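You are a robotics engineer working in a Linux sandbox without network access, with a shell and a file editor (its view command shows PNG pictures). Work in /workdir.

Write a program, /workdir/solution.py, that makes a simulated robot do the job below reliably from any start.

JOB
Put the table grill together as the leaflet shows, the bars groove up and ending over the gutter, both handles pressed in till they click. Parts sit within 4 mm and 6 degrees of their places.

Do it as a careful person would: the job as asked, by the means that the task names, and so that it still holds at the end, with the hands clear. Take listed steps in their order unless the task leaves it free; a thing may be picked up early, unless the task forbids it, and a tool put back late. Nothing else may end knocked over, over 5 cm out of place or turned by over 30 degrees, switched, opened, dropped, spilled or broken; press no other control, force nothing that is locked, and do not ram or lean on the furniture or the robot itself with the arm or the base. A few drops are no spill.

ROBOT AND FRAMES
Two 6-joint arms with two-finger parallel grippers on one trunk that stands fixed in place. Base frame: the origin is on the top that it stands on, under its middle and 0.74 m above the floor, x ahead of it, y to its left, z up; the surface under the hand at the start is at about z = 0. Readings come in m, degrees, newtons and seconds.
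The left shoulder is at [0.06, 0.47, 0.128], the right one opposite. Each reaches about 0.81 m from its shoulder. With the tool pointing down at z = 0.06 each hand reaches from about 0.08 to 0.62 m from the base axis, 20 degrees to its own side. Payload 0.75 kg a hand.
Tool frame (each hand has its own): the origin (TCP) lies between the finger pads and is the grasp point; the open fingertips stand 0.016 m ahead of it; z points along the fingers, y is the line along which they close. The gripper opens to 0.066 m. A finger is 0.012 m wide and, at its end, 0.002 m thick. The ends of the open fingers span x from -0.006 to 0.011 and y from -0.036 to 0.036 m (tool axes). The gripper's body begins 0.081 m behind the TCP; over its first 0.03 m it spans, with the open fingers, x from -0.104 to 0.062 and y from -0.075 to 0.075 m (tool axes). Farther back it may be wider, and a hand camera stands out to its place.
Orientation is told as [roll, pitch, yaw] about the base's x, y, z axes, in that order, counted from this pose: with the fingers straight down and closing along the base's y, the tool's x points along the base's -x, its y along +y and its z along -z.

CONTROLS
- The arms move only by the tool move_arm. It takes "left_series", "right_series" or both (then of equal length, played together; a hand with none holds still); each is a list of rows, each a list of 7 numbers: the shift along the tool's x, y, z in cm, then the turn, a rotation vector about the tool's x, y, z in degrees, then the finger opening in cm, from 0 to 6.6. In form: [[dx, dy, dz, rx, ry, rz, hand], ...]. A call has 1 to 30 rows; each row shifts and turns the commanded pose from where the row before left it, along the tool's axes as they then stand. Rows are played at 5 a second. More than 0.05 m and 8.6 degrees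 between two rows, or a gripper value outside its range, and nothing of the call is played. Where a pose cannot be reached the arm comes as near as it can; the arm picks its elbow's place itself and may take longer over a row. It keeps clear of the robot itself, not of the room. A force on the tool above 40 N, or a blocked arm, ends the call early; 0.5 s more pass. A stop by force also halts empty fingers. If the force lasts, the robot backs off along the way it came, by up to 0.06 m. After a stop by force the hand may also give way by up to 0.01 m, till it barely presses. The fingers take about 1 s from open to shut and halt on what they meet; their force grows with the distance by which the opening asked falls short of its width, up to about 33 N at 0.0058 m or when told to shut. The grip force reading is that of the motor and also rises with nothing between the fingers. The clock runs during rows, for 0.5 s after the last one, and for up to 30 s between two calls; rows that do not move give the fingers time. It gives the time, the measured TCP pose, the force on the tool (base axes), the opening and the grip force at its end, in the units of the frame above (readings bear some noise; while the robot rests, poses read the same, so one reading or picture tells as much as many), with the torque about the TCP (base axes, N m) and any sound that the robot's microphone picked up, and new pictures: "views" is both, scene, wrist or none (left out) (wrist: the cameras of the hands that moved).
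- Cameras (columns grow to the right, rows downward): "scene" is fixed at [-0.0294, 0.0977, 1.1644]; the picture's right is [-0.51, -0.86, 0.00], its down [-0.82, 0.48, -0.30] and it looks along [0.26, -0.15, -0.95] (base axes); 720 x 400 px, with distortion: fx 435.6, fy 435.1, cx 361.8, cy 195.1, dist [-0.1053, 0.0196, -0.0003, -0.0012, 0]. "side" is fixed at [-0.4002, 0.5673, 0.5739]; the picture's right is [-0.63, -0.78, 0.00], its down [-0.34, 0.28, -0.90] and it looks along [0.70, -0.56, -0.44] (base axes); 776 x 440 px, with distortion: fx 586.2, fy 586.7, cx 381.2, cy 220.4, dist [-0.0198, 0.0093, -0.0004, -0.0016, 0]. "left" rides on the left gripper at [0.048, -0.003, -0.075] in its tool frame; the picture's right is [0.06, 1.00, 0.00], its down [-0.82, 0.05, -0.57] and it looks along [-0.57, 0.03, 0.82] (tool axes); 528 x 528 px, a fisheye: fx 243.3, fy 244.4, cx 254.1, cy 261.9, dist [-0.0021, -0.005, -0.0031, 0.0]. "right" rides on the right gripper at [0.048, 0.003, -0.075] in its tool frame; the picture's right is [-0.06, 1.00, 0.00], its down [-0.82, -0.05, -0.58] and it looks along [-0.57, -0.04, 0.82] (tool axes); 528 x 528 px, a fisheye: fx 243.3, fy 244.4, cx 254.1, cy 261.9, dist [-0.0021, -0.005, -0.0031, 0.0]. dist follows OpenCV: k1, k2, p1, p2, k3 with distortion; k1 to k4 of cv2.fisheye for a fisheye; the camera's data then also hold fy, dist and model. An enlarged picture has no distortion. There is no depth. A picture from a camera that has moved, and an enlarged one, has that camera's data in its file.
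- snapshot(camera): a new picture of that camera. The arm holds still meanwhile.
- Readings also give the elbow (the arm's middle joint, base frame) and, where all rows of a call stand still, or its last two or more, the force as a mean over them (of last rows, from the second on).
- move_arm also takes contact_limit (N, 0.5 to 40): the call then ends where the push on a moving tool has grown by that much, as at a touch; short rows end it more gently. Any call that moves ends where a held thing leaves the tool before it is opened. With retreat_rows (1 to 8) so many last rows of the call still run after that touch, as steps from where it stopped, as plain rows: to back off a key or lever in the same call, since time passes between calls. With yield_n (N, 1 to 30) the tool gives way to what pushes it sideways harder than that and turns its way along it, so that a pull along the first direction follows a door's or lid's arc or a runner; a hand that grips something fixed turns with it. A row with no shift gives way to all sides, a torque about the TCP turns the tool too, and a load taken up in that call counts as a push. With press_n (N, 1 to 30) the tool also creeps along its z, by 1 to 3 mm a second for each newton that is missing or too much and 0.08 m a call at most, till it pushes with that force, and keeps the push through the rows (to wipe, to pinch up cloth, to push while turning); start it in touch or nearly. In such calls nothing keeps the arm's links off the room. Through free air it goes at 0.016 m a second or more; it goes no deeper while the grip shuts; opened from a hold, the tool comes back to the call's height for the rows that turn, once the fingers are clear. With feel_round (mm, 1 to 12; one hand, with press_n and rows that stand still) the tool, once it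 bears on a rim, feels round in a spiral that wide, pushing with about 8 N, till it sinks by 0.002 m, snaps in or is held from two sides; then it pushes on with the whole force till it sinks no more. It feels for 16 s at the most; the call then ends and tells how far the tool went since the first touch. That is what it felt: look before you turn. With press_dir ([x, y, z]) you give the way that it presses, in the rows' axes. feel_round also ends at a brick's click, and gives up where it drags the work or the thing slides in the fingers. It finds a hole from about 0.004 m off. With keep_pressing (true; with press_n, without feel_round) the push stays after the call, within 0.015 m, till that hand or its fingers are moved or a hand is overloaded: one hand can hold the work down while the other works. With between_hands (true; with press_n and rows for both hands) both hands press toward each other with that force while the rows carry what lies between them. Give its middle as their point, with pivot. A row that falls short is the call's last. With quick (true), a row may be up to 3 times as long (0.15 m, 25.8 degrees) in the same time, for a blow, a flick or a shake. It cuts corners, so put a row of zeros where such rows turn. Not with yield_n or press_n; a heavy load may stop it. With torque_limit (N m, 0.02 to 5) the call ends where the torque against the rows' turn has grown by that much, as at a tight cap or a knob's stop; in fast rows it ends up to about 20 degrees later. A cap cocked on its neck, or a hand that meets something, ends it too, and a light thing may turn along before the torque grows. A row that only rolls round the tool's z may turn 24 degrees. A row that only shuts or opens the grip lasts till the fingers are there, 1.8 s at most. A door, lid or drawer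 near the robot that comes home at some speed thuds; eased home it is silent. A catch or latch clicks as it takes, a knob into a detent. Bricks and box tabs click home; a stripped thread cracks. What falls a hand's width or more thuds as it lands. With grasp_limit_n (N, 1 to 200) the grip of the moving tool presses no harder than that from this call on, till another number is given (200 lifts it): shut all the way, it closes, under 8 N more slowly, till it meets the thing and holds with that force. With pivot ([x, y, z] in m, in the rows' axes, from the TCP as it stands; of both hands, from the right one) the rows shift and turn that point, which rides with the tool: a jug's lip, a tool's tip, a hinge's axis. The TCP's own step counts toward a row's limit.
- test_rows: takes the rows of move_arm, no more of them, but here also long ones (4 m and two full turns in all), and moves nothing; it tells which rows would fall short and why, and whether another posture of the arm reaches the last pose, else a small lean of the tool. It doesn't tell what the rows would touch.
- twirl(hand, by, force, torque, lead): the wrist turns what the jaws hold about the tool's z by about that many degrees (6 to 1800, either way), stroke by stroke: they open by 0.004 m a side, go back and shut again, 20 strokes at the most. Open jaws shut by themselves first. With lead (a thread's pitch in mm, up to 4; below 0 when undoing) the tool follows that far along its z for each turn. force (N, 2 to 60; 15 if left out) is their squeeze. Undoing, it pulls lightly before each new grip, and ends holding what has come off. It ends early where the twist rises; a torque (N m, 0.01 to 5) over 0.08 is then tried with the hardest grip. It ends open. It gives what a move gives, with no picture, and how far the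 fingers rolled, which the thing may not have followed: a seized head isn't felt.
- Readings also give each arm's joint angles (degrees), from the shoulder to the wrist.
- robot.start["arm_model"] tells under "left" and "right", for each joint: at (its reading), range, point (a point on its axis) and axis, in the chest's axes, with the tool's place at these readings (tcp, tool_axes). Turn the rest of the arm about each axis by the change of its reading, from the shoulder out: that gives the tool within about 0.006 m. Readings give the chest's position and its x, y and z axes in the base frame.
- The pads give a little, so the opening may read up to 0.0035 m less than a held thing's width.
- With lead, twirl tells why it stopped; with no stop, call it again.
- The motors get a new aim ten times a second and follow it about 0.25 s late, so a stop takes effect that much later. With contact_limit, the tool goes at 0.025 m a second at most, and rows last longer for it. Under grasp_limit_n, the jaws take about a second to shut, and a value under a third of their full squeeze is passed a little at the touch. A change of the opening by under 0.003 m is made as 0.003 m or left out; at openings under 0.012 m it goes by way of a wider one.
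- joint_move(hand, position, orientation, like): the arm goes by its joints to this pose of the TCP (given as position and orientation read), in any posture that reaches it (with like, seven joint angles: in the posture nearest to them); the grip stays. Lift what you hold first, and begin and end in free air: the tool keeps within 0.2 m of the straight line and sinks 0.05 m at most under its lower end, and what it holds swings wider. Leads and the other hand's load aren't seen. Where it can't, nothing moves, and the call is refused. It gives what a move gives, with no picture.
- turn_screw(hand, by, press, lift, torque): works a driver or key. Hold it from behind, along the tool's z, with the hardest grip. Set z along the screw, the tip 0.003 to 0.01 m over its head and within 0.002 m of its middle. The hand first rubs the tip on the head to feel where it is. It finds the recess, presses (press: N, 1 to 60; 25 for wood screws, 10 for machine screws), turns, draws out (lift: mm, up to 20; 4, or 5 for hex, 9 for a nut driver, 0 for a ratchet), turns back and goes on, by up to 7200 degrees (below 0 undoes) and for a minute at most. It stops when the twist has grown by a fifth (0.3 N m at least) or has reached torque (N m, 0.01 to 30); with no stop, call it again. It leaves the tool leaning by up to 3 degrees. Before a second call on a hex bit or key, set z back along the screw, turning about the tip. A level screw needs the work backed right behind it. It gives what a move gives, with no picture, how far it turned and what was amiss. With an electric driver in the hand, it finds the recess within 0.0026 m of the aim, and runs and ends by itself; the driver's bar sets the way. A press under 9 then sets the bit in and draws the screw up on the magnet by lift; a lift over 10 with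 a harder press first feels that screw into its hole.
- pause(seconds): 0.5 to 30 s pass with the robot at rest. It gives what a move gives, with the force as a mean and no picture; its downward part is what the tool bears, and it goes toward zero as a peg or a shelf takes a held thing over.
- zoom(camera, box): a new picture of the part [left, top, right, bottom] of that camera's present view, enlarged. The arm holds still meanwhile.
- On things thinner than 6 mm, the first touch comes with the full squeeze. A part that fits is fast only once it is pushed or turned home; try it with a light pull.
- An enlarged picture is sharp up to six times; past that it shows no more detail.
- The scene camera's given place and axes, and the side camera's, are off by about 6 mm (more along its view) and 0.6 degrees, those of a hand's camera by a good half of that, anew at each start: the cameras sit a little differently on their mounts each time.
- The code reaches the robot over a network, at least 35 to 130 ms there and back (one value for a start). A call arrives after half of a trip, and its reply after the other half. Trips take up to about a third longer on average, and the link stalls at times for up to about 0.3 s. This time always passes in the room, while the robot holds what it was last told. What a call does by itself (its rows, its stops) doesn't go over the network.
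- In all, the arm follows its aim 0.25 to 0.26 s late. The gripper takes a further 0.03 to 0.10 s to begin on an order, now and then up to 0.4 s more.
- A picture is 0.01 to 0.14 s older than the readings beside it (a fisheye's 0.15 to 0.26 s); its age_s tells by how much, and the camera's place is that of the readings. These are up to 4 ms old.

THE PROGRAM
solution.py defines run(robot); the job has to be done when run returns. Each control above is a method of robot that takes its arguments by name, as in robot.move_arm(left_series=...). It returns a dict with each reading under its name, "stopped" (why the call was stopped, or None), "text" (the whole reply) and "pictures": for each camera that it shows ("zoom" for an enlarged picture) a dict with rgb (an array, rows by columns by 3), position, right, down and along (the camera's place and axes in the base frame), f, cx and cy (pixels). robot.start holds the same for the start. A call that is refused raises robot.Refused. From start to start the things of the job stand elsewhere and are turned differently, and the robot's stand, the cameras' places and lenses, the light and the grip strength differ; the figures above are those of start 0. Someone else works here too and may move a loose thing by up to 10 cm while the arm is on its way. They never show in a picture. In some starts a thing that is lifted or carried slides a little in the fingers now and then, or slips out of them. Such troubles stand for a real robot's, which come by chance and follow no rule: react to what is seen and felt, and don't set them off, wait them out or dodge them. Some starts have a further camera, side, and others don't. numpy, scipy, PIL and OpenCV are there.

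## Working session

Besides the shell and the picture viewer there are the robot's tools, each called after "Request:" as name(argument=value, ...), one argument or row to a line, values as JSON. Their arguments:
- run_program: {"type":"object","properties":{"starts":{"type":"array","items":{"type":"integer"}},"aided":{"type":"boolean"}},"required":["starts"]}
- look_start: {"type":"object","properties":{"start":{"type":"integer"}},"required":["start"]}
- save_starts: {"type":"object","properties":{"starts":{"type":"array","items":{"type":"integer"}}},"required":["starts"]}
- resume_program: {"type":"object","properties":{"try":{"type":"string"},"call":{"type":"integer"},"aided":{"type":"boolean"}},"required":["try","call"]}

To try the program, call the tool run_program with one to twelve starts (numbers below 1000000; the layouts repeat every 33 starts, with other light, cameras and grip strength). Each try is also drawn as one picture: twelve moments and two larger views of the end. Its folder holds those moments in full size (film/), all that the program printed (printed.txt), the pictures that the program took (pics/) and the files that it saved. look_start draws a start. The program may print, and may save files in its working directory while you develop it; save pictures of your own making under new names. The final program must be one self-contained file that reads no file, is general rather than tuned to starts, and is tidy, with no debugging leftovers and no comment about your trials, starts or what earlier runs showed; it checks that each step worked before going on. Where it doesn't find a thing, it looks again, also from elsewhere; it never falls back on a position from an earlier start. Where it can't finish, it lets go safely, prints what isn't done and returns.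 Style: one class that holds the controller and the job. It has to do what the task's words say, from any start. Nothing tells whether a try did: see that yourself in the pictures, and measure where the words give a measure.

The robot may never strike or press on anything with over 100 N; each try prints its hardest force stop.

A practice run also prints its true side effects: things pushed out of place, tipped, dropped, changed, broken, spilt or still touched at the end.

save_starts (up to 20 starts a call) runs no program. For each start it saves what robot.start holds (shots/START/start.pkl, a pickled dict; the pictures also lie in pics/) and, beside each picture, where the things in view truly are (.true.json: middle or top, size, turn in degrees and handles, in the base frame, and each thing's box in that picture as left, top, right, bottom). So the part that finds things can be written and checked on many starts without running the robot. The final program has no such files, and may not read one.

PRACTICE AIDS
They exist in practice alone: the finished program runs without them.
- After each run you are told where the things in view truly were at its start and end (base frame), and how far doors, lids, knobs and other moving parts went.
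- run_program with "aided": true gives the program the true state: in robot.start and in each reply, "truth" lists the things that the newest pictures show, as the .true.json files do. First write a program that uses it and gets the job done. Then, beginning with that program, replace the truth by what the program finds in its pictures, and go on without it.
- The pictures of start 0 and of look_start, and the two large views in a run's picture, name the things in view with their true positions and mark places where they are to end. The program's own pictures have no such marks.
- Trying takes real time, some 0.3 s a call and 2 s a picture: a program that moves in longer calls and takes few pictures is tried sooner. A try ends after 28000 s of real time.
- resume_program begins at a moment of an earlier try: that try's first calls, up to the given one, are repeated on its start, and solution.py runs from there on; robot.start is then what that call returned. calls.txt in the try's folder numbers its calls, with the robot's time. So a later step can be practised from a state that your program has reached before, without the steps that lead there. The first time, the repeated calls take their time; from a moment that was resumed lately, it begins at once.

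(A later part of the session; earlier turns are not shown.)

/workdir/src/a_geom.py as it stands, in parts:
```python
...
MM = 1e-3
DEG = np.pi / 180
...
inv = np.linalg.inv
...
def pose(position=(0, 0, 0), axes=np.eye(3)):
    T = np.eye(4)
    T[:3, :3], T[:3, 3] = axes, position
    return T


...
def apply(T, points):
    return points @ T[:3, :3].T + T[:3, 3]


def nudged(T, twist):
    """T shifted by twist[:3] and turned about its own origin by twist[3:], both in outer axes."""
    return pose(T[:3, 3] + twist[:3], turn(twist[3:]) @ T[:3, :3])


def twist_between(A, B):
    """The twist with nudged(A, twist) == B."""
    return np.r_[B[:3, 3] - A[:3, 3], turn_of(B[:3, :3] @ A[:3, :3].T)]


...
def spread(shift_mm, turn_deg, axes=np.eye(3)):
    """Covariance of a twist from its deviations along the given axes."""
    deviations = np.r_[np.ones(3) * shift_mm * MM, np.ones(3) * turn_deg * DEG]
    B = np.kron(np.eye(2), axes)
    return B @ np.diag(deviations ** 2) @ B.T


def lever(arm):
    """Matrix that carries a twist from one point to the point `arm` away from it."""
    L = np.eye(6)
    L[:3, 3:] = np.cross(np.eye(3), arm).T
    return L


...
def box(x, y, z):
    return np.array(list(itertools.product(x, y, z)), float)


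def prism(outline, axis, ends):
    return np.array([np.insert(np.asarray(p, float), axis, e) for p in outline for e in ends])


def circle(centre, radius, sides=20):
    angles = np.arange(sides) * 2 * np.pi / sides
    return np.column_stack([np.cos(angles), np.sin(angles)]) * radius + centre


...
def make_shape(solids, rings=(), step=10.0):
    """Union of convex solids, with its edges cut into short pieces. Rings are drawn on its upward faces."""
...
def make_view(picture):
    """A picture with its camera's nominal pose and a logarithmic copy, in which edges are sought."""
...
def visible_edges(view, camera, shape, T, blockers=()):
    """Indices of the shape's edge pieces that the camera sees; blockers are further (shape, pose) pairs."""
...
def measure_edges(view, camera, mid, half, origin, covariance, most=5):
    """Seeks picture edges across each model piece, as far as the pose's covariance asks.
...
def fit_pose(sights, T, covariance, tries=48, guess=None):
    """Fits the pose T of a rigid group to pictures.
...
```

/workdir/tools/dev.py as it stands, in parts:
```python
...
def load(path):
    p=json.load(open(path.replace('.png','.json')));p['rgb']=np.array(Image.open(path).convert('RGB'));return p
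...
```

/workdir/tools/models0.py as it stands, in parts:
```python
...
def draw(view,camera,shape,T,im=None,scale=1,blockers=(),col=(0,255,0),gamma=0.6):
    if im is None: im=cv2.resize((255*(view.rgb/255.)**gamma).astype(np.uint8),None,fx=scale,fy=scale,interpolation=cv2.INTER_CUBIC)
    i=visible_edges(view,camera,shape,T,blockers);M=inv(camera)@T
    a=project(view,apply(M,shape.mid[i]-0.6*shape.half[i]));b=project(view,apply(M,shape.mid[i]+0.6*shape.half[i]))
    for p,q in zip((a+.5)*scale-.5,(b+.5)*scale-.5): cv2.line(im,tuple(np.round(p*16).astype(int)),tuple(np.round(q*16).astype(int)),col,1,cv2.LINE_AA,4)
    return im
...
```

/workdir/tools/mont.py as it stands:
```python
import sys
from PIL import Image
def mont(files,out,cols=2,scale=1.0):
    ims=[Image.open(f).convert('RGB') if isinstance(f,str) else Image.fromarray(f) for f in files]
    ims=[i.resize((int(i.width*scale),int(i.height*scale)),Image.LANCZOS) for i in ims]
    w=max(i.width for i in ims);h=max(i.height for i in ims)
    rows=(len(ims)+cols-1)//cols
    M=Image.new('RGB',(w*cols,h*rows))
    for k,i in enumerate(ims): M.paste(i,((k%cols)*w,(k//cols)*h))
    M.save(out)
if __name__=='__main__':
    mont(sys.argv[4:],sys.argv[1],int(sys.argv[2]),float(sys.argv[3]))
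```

View /tmp/g2.png

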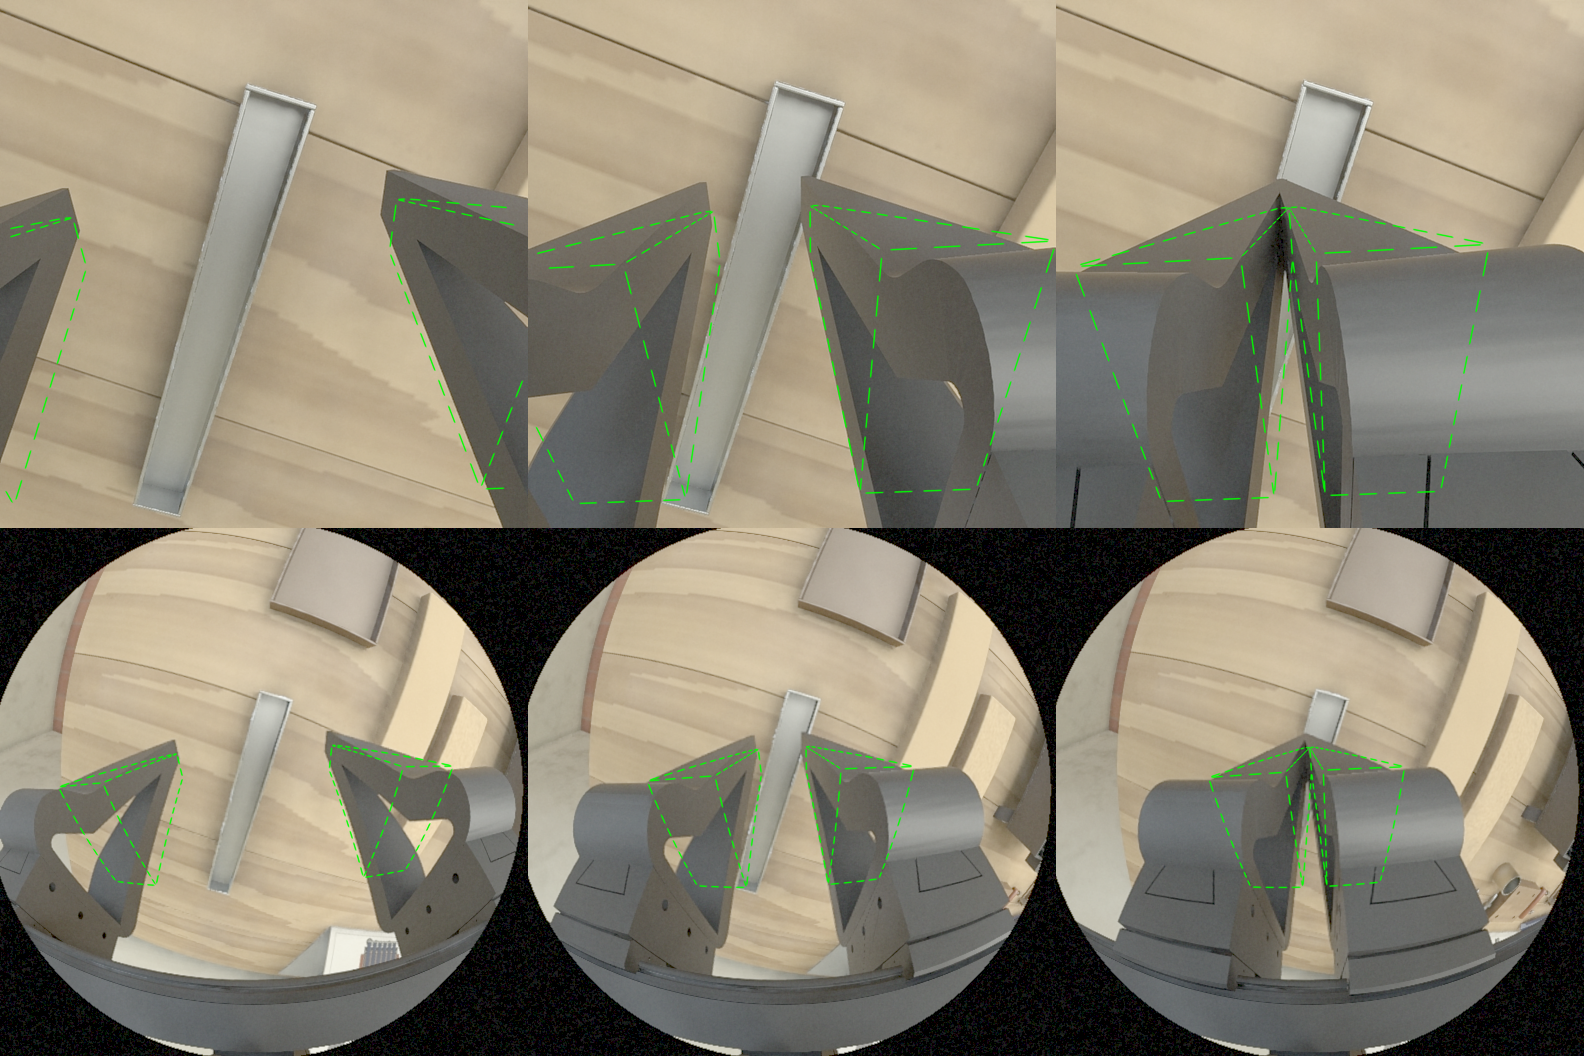

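```bash
cd /workdir; cat >> tools/models0.py <<'EOF'
def finger(p,s):
    g=Record(**p)
    lv=lambda x,yi,yo,z:[(g.xc+u*x,s*y,z) for u in(-1,1) for y in(yi,yo)]
    S=[np.array(lv(g.x0,g.i0,g.o0,g.z0)+lv(g.x1,g.i1,g.o1,g.z1),float)]
    for u in(-1,1):
        S.append(prism(circle((g.xc+u*g.kx,g.kz),g.kr,16),1,(s*g.ki,s*g.ko)))
    S.append(box((g.xc-g.bx,g.xc+g.bx),(s*g.ki,s*g.ko),(g.z1,-78)))
    return S
def fingers(p,gap): return [c+[0,s*gap/2,0] for s in(-1,1) for c in finger(p,s)],[]
FG=dict(xc=2.5,x0=6,i0=0,o0=1.5,z0=16,x1=22,i1=5,o1=25,z1=-38,kx=16,kz=-47,kr=11,ki=6,ko=25,bx=20)
EOF
cat > /tmp/g3.py <<'EOF'
import sys,pickle;sys.path.insert(0,'/workdir/tools')
from fitdims import *
from mont import mont
from scipy.spatial import cKDTree
st,out,fing=pickle.load(open('runs/007_start2/log.pkl','rb'))
def P(r,h): return pose(r[h+'_position'],Rotation.from_euler('xyz',r[h+'_orientation'],degrees=True).as_matrix()@np.diag([-1.,1,-1]))
groups=[]
def item(r,h,pic):
    v=make_view(pic);return (v,inv(P(r,h))@v.T,r[h+'_finger_gap']*1000)
groups.append([item(r,'right',z) for r,z in fing[:5]]+[item(r,'right',r['pictures']['right']) for r,z in fing[:5]])
groups.append([item(r,'left',r['pictures']['left']) for r,z in fing[:5]])
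s0,log=pickle.load(open('runs/004_start0/log.pkl','rb'))
for h in('left','right'): groups.append([item(r,h,r['pictures'][h]) for g,T,r in log if g==h and h in r.get('pictures',{}) and r[h+'_finger_gap']>.002][:9])
for s in range(1,20):
    d=pickle.load(open(f'shots/{s}/start.pkl','rb'))
    for h in('left','right'): groups.append([item(d,h,d['pictures'][h])])
print(np.round([g[0][1][:3,3]*1000 for g in groups[4:12]],1))
p=dict(FG);E=[np.eye(4) for g in groups];C=lever([-.048,0,.075])@spread(3,0.4)@lever([-.048,0,.075]).T
names=list(p)
for it in range(6):
    cache={}
    def shp(gap,q=p,key=None):
        k=(round(gap,1),key)
        if k not in cache: cache[k]=make_shape(*fingers(q,gap),step=4)
        return cache[k]
    F=[];sup=[]
    for j,g in enumerate(groups):
        r=fit_pose([(v,c,[(shp(gap),np.eye(4))],[]) for v,c,gap in g],np.eye(4),C,tries=60,guess=E[j]);E[j]=r.T;sup.append(r.support)
    sh0=shp(20.);D={}
    for n in names:
        q=dict(p);q[n]+=.02;s2=shp(20.,q,n);d,i=cKDTree(s2.mid).query(sh0.mid);D[n]=np.where((d<.06e-3)[:,None],(s2.mid[i]-sh0.mid)/.02,0)
    for j,g in enumerate(groups):
        for v,c,gap in g:
            sh=shp(gap);i=visible_edges(v,c,sh,E[j]);back=sh.mid[i].copy();back[:,1]-=np.sign(back[:,1])*(gap-20)/2000;i0=cKDTree(sh0.mid).query(back)[1]
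            f=measure_edges(v,c,apply(E[j],sh.mid[i]),sh.half[i],E[j][:3,3],spread(.8 if it<3 else .3,.001));f.P=np.column_stack([(D[n][i0]*f.jacobian[:,:3]).sum(1) for n in names]);f.j=j;f.weight*=1 if len(g)>1 else .3;F.append(f)
    n=len(names);J=np.zeros((sum(len(f.P) for f in F),n+6*len(groups)));a=0
    for f in F: J[a:a+len(f.P),:n]=f.P;J[a:a+len(f.P),n+6*f.j:n+6*f.j+6]=f.jacobian;a+=len(f.P)
    off=np.vstack([f.offsets for f in F]);stn=np.vstack([f.strength*f.weight[:,None] for f in F]);Pr=np.eye(J.shape[1])*.3;mean=np.zeros(J.shape[1])
    for j in range(len(groups)): s=slice(n+6*j,n+6*j+6);Pr[s,s]=inv(C);mean[s]=twist_between(E[j],np.eye(4))
    z=np.zeros(J.shape[1])
    for b in np.geomspace(4 if it<3 else 1.5,.8,14):
        fit=stn*np.exp(-.5*((off-(J@z)[:,None])/b)**2);tg=(fit*off).sum(1)/(fit.sum(1)+1e-12);tr=fit.max(1)/(fit.max(1)+.3)/b**2
        z=np.linalg.solve((J.T*tr)@J+Pr,J.T@(tr*tg)+Pr@mean)
    for k,a in zip(names,z): p[k]=round(p[k]+float(a),2)
    E=[nudged(e,z[n+6*j:][:6]) for j,e in enumerate(E)]
    print(np.round(np.mean(sup),2),p)
W=np.array([twist_between(np.eye(4),e) for e in E])/np.r_[[MM]*3,[DEG]*3];print(W.mean(0).round(2),W.std(0).round(2));print(W[:6].round(1))
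pickle.dump(p,open('/tmp/fg.pkl','wb'))
mont([draw(v,c,make_shape(*fingers(p,gap),step=4),E[0],gamma=.45) for v,c,gap in [groups[0][k] for k in(3,5,8)]],'/tmp/g3.png',3)
EOF
OMP_NUM_THREADS=1 python3 /tmp/g3.py && echo ok
```

```text
[[ 49.5  -1.4 -74. ]
 [ 47.5   2.5 -74.3]
 [ 46.6  -2.2 -74.2]
 [ 48.5   3.  -74.3]
 [ 48.   -4.7 -73.9]
 [ 48.1   3.4 -74.2]
 [ 45.4  -3.6 -73. ]
 [ 48.3   3.  -74.3]]
0.42 {'xc': 2.55, 'x0': 5.34, 'i0': 0.36, 'o0': -4.58, 'z0': 16.44, 'x1': 22.5, 'i1': 4.88, 'o1': 20.5, 'z1': -38.92, 'kx': 14.74, 'kz': -48.24, 'kr': 12.15, 'ki': 6.25, 'ko': 25.03, 'bx': 19.44}
0.34 {'xc': 2.89, 'x0': 3.59, 'i0': -3.94, 'o0': -2.21, 'z0': 22.35, 'x1': 22.37, 'i1': 4.96, 'o1': 15.37, 'z1': -38.67, 'kx': 15.61, 'kz': -48.23, 'kr': 11.5, 'ki': 6.26, 'ko': 25.14, 'bx': 19.49}
0.35 {'xc': 3.23, 'x0': 1.7, 'i0': -1.72, 'o0': -4.3, 'z0': 27.61, 'x1': 22.38, 'i1': 4.53, 'o1': 14.43, 'z1': -39.1, 'kx': 16.26, 'kz': -48.37, 'kr': 10.77, 'ki': 5.99, 'ko': 25.32, 'bx': 19.41}
0.35 {'xc': 3.43, 'x0': 0.83, 'i0': -3.54, 'o0': -3.52, 'z0': 29.51, 'x1': 22.05, 'i1': 4.19, 'o1': 15.1, 'z1': -39.5, 'kx': 17.38, 'kz': -49.01, 'kr': 9.75, 'ki': 5.74, 'ko': 24.84, 'bx': 19.25}
0.37 {'xc': 3.44, 'x0': -0.17, 'i0': -2.5, 'o0': -6.39, 'z0': 33.67, 'x1': 22.13, 'i1': 4.05, 'o1': 15.49, 'z1': -39.81, 'kx': 17.6, 'kz': -49.21, 'kr': 9.63, 'ki': 5.69, 'ko': 24.98, 'bx': 19.25}
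0.35 {'xc': 3.55, 'x0': -0.1, 'i0': -2.98, 'o0': -5.58, 'z0': 34.66, 'x1': 21.73, 'i1': 4.03, 'o1': 16.94, 'z1': -40.07, 'kx': 17.46, 'kz': -49.47, 'kr': 9.64, 'ki': 5.55, 'ko': 24.24, 'bx': 19.28}
[0.24 0.14 0.84 0.01 0.18 0.01] [2.75 2.39 3.69 0.4  0.48 0.37]
[[-0.3 -1.   7.9 -0.   1.6  0.3]
 [-3.6  1.4  3.5 -1.8  0.4  1. ]
 [ 0.8 -1.4  0.4  0.8  1.2  0. ]
 [ 3.6  1.1 -2.  -0.3  1.7  0.2]
 [ 1.6  2.4 -2.  -0.4 -0.2 -0.6]
 [-2.4  0.4  2.8  0.2  0.3 -0.4]]
ok
```

View /tmp/g3.png

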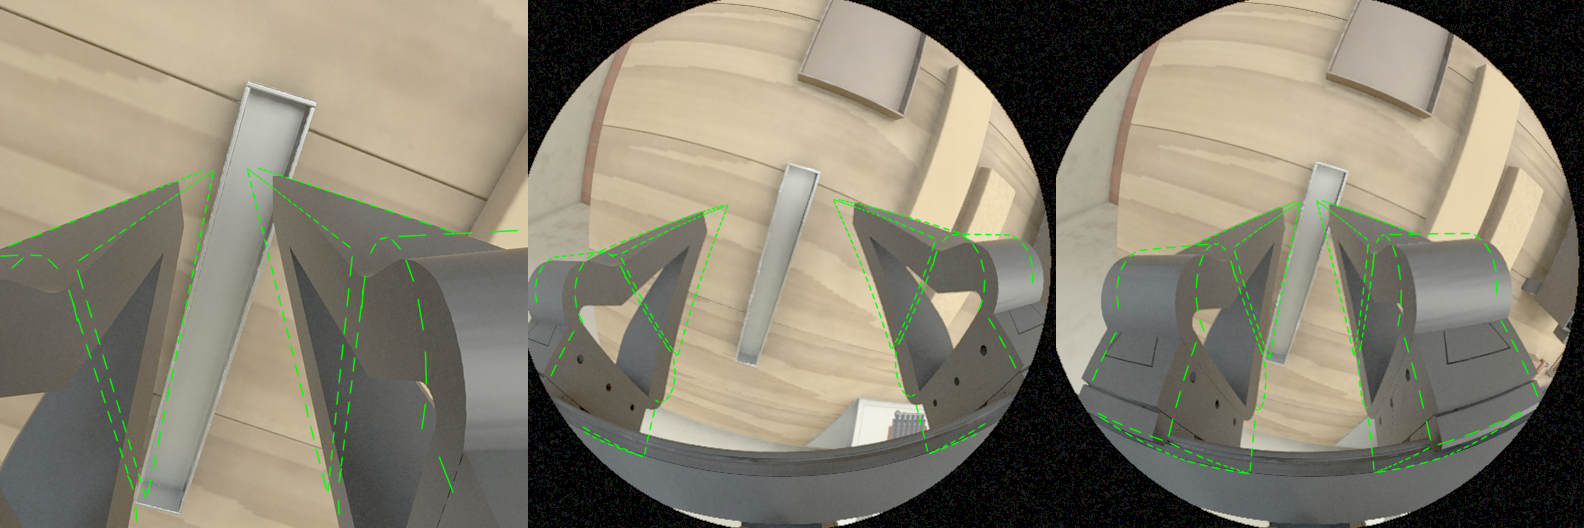

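```bash
cd /workdir; ls; wc -l src/*.py tools/*.py
```

```text
pics
runs
shots
solution.py
src
start0
tools
  299 src/a_geom.py
   54 tools/collect.py
   38 tools/dev.py
   40 tools/fitdims.py
  110 tools/models0.py
   12 tools/mont.py
  553 total
```

```bash
cd /workdir; cat src/a_geom.py
```

```text
import itertools
from types import SimpleNamespace as Record

import cv2
import numpy as np
from scipy.spatial import ConvexHull
from scipy.spatial.transform import Rotation

MM = 1e-3
DEG = np.pi / 180
UP = np.array([0.0, 0.0, 1.0])
inv = np.linalg.inv
norm = np.linalg.norm


# ---------------------------------------------------------------- poses

def turn(vector):
    """Rotation matrix of a rotation vector."""
    return cv2.Rodrigues(np.asarray(vector, float))[0]


def turn_of(matrix):
    """Rotation vector of a rotation matrix."""
    return Rotation.from_matrix(matrix).as_rotvec()


def pose(position=(0, 0, 0), axes=np.eye(3)):
    T = np.eye(4)
    T[:3, :3], T[:3, 3] = axes, position
    return T


def spin(x=0.0, y=0.0, z=0.0):
    """Pose that only turns, by a rotation vector in degrees."""
    return pose(axes=turn(np.array([x, y, z]) * DEG))


def apply(T, points):
    return points @ T[:3, :3].T + T[:3, 3]


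def nudged(T, twist):
    """T shifted by twist[:3] and turned about its own origin by twist[3:], both in outer axes."""
    return pose(T[:3, 3] + twist[:3], turn(twist[3:]) @ T[:3, :3])


def twist_between(A, B):
    """The twist with nudged(A, twist) == B."""
    return np.r_[B[:3, 3] - A[:3, 3], turn_of(B[:3, :3] @ A[:3, :3].T)]


def shifted(T, shift):
    return pose(T[:3, 3] + shift, T[:3, :3])


def spread(shift_mm, turn_deg, axes=np.eye(3)):
    """Covariance of a twist from its deviations along the given axes."""
    deviations = np.r_[np.ones(3) * shift_mm * MM, np.ones(3) * turn_deg * DEG]
    B = np.kron(np.eye(2), axes)
    return B @ np.diag(deviations ** 2) @ B.T


def lever(arm):
    """Matrix that carries a twist from one point to the point `arm` away from it."""
    L = np.eye(6)
    L[:3, 3:] = np.cross(np.eye(3), arm).T
    return L


# ---------------------------------------------------------------- shapes (given in mm)

def box(x, y, z):
    return np.array(list(itertools.product(x, y, z)), float)


def prism(outline, axis, ends):
    return np.array([np.insert(np.asarray(p, float), axis, e) for p in outline for e in ends])


def circle(centre, radius, sides=20):
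    angles = np.arange(sides) * 2 * np.pi / sides
    return np.column_stack([np.cos(angles), np.sin(angles)]) * radius + centre


def tray(x, y, z, wall, floor):
    """Open box with half-lengths x and y."""
    return ([box((-x, x), (-y, y), (z[0], z[0] + floor))]
            + [box((s * x, s * (x - wall)), (-y, y), z) for s in (-1, 1)]
            + [box((-x, x), (s * y, s * (y - wall)), z) for s in (-1, 1)])


def depth_inside(shape, points):
    """How deep each point lies in the shape; negative outside."""
    heights = points @ shape.planes[:, :3].T + shape.planes[:, 3]
    return -np.maximum.reduceat(heights, shape.first, axis=-1).min(-1)


def make_shape(solids, rings=(), step=10.0):
    """Union of convex solids, with its edges cut into short pieces. Rings are drawn on its upward faces."""
    planes, first, pieces = [], [], []

    def add_edge(a, b, one, other):
        count = max(1, round(norm(b - a) / (step * MM)))
        for k in range(count):
            pieces.append([a + (b - a) * (k + 0.5) / count, (b - a) / count / 2, one, other])

    for corners in solids:
        hull = ConvexHull(corners * MM)
        first.append(sum(map(len, planes)))
        planes.append(np.unique(hull.equations.round(7), axis=0))
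        for face, neighbours in enumerate(hull.neighbors):
            for k, other in enumerate(neighbours):
                normals = hull.equations[[face, other], :3]
                if face < other and normals[0] @ normals[1] < 0.9999:
                    add_edge(*hull.points[np.delete(hull.simplices[face], k)], *normals)
    shape = Record(planes=np.vstack(planes), first=np.array(first), corners=np.vstack(solids) * MM)
    mid, half, one, other = np.array(pieces).transpose(1, 0, 2)
    across = np.cross(half / norm(half, axis=1)[:, None], one)
    angles = (np.arange(24) + 0.5) * np.pi / 12
    around = mid + 0.2 * MM * (np.cos(angles)[:, None, None] * one + np.sin(angles)[:, None, None] * across)
    filled = (depth_inside(shape, around) > 0).sum(0)
    smooth = (one * other).sum(1) > 0.9
    real = (filled < 21) & ((filled != 12) | smooth)
    real &= ~np.triu(norm(mid[:, None] - mid, axis=2) < 0.3 * MM, 1).any(0)
    pieces = [piece for piece, keep in zip(pieces, real) if keep]
    for centre, radius, height in rings:
        outline = np.insert(circle(centre, radius, 12 if radius > 8 else 8), 2, height, axis=1) * MM
        middle = outline.mean(0)
        for a, b in zip(outline, np.roll(outline, 1, 0)):
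            bulge = radius * MM / norm((a + b) / 2 - middle)
            pieces.append([middle + ((a + b) / 2 - middle) * (1 + 2 * bulge) / 3, (b - a) / 2, UP, UP])
    shape.mid, shape.half, shape.one, shape.other = np.array(pieces).transpose(1, 0, 2)
    bend = (shape.one * shape.other).sum(1)
    shape.smooth = (bend > 0.9) & (bend < 0.9999)
    shape.low, shape.high = shape.corners.min(0), shape.corners.max(0)
    return shape


def hidden_by(shape, eye, points):
    """Which points the shape hides from the eye (all in the shape's frame)."""
    hidden = np.zeros(len(points), bool)
    rays = points - eye
    with np.errstate(divide="ignore", invalid="ignore"):
        a, b = (shape.low - eye) / rays, (shape.high - eye) / rays
        enter, leave = np.minimum(a, b).max(1), np.maximum(a, b).min(1)
        near = np.flatnonzero((enter < leave) & (enter < 1) & (leave > 0))
        height = shape.planes[:, :3] @ eye + shape.planes[:, 3] + 0.15 * MM
        slope = rays[near] @ shape.planes[:, :3].T
        cross = -height / slope
    if len(near):
        enter = np.maximum.reduceat(np.where(slope < 0, cross, 0), shape.first, axis=1)
        leave = np.minimum.reduceat(np.where(slope >= 0, cross, 1), shape.first, axis=1)
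        hidden[near] = (enter < np.minimum(leave, 1)).any(1)
    return hidden


# ---------------------------------------------------------------- pictures

def make_view(picture):
    """A picture with its camera's nominal pose and a logarithmic copy, in which edges are sought."""
    u, _, vt = np.linalg.svd(np.column_stack([picture["right"], picture["down"], picture["along"]]))
    rgb = np.asarray(picture["rgb"])
    return Record(rgb=rgb, log=cv2.GaussianBlur(np.log(rgb.astype(np.float32) + 16), (0, 0), 0.6),
                  T=pose(picture["position"], u @ vt), f=np.array([picture["f"], picture.get("fy", picture["f"])]),
                  centre=np.array([picture["cx"], picture["cy"]]), dist=picture.get("dist"),
                  fisheye=picture.get("model") == "fisheye", size=np.array(rgb.shape[1::-1]))


def project(view, points):
    """Pixels of points given in the camera's frame."""
    xy, z = points[..., :2], points[..., 2:]
    if view.fisheye:
        r = norm(xy, axis=-1, keepdims=True) + 1e-12
        angle = np.minimum(np.arctan2(r, z), 1.6)
        xy = xy / r * angle * np.polyval([*view.dist[::-1], 1], angle ** 2)
    else:
        xy = xy / np.maximum(z, 1e-3)
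        if view.dist is not None:
            k1, k2, p1, p2, k3 = view.dist
            xy = np.clip(xy, -1.5, 1.5)
            r2 = (xy ** 2).sum(-1, keepdims=True)
            slant = np.array([p2, p1])
            xy = xy * (np.polyval([k3, k2, k1, 1], r2) + 2 * (xy @ slant)[..., None]) + slant * r2
    return xy * view.f + view.centre


def in_view(view, pixels, margin=4):
    inside = ((pixels > margin) & (pixels < view.size - 1 - margin)).all(-1)
    if view.fisheye:
        inside &= norm(pixels - view.centre, axis=-1) < view.size[0] / 2 - margin
    return inside


def sample(image, pixels):
    pixels = pixels.astype(np.float32)
    return cv2.remap(image, pixels[..., 0], pixels[..., 1], cv2.INTER_LINEAR, borderMode=cv2.BORDER_REPLICATE)


def visible_edges(view, camera, shape, T, blockers=()):
    """Indices of the shape's edge pieces that the camera sees; blockers are further (shape, pose) pairs."""
    eye = apply(inv(T), camera[:3, 3])
    rays = eye - shape.mid
    facing = (rays * shape.one).sum(1) > 0, (rays * shape.other).sum(1) > 0
    seen = np.where(shape.smooth, facing[0] ^ facing[1], facing[0] | facing[1])
    seen &= in_view(view, project(view, apply(inv(camera) @ T, shape.mid)))
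    index = np.flatnonzero(seen)
    for blocker, B in [(shape, T), *blockers]:
        into = inv(B) @ T
        ends = np.vstack([shape.mid[index] + k * shape.half[index] for k in (-0.7, 0.7)])
        hidden = hidden_by(blocker, apply(into, eye), apply(into, ends))
        index = index[~hidden.reshape(2, -1).any(0)]
    return index


def measure_edges(view, camera, mid, half, origin, covariance, most=5):
    """Seeks picture edges across each model piece, as far as the pose's covariance asks.

    Gives how each piece moves in the picture with a twist of the model about origin, and the offsets and
    strengths of the edges found.
    """
    into = inv(camera)
    centre = project(view, apply(into, mid))
    along = (project(view, apply(into, mid + half)) - project(view, apply(into, mid - half))) / 2
    length = norm(along, axis=1) + 1e-9
    normal = along[:, ::-1] * [1, -1] / length[:, None]
    push = np.column_stack([((project(view, apply(into, mid + e * 1e-5)) - centre) * normal).sum(1)
                            for e in np.eye(3)]) / 1e-5
    jacobian = np.hstack([push, np.cross(mid - origin, push)])
    reach = np.clip(3 * np.sqrt(((jacobian @ covariance) * jacobian).sum(1)) + 2.5, 0, 70)
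    steps = np.arange(-int(reach.max()) - 3, int(reach.max()) + 4)
    line = centre[:, None] + normal[:, None] * steps[:, None]
    profile = np.mean([sample(view.log, line + k * along[:, None]) for k in np.linspace(-0.8, 0.8, 7)], axis=0)
    slope = norm(profile[:, 2:] - profile[:, :-2], axis=2) / 2
    before, here, after = slope[:, :-2], slope[:, 1:-1], slope[:, 2:]
    offsets = steps[2:-2] + 0.5 * (after - before) / np.maximum(2 * here - before - after, 1e-6)
    peak = (here >= before) & (here > after) & (np.abs(offsets) < reach[:, None]) & in_view(view, line[:, 2:-2], 2)
    strength = np.where(peak, here ** 2 / (here ** 2 + 0.03 ** 2), 0)
    order = np.argsort(-np.where(peak, here * np.exp(-(offsets / reach[:, None]) ** 2), 0), axis=1)[:, :most]
    strength = np.take_along_axis(strength, order, 1)
    offsets = np.where(strength > 0, np.take_along_axis(offsets, order, 1), 0)
    return Record(jacobian=jacobian, offsets=offsets, strength=strength, weight=np.minimum(length / 4, 1),
                  centre=centre, normal=normal)


def agree(found, twists, blur):
    """For each twist and piece: how well a found edge lies under the piece, and that edge's offset."""
    miss = found.offsets - (twists @ found.jacobian.T)[..., None]
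    fit = found.strength * np.exp(-0.5 * (miss / blur) ** 2)
    return fit.max(-1), (fit * found.offsets).sum(-1) / (fit.sum(-1) + 1e-12)


def solve_edges(found, mean, covariance, search, tries, rng):
    """The twist that lays most pieces on found edges, under a Gaussian prior; and its information matrix."""
    J, prior = found.jacobian, inv(covariance)
    width = max(np.sqrt(((J @ search) * J).sum(1).mean()), 0.8)
    twists = rng.multivariate_normal(np.zeros(6), search, 8 * tries, method="cholesky")
    twists[0] = 0
    blurs = np.geomspace(np.clip(width / 3, 0.9, 6), 0.7, 9)
    for k, blur in enumerate(blurs):
        fit, target = agree(found, twists, blur)
        merit = 0.6 * fit @ found.weight - 0.5 * (((twists - mean) @ prior) * (twists - mean)).sum(1)
        keep = np.argsort(-merit)[:tries if k < 6 else 4]
        trust = 0.6 * found.weight * fit[keep] / (fit[keep] + 0.3) / blur ** 2
        information = (trust[:, None] * J.T) @ J
        twists = np.linalg.solve(information + prior, ((trust * target[keep]) @ J + prior @ mean)[..., None])[..., 0]
    return twists[0], information[0]


def fit_pose(sights, T, covariance, tries=48, guess=None):
    """Fits the pose T of a rigid group to pictures.

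    sights are (view, camera pose, [(shape, pose in the group)], blockers). The covariance is that of T.
    Gives the pose, what the pictures tell about it, the share of the pieces that lie on edges and their number.
    """
    rng = np.random.default_rng(0)
    current, search = (T if guess is None else guess), covariance
    result = Record(T=current, information=np.zeros((6, 6)), support=0.0, count=0)
    for count in (tries, max(tries // 2, 1), 1):
        batches = []
        for view, camera, members, blockers in sights:
            placed = [(shape, current @ M) for shape, M in members]
            mids, halves = [], []
            for k, (shape, P) in enumerate(placed):
                index = visible_edges(view, camera, shape, P, placed[:k] + placed[k + 1:] + list(blockers))
                mids.append(apply(P, shape.mid[index]))
                halves.append(shape.half[index] @ P[:3, :3].T)
            if sum(map(len, mids)):
                batches.append(measure_edges(view, camera, np.vstack(mids), np.vstack(halves), current[:3, 3], search))
        if not batches:
            return result
        found = Record(**{name: np.concatenate([getattr(b, name) for b in batches]) for name in vars(batches[0])})
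        twist, information = solve_edges(found, twist_between(current, T), covariance, search, count, rng)
        current = nudged(current, twist)
        search = inv(inv(covariance) + information / 30)
        fit = agree(found, twist, 0.9)[0]
        result = Record(T=current, information=information, count=found.weight.sum(), found=found,
                        support=fit @ found.weight / (found.weight.sum() + 1e-9))
    return result
```

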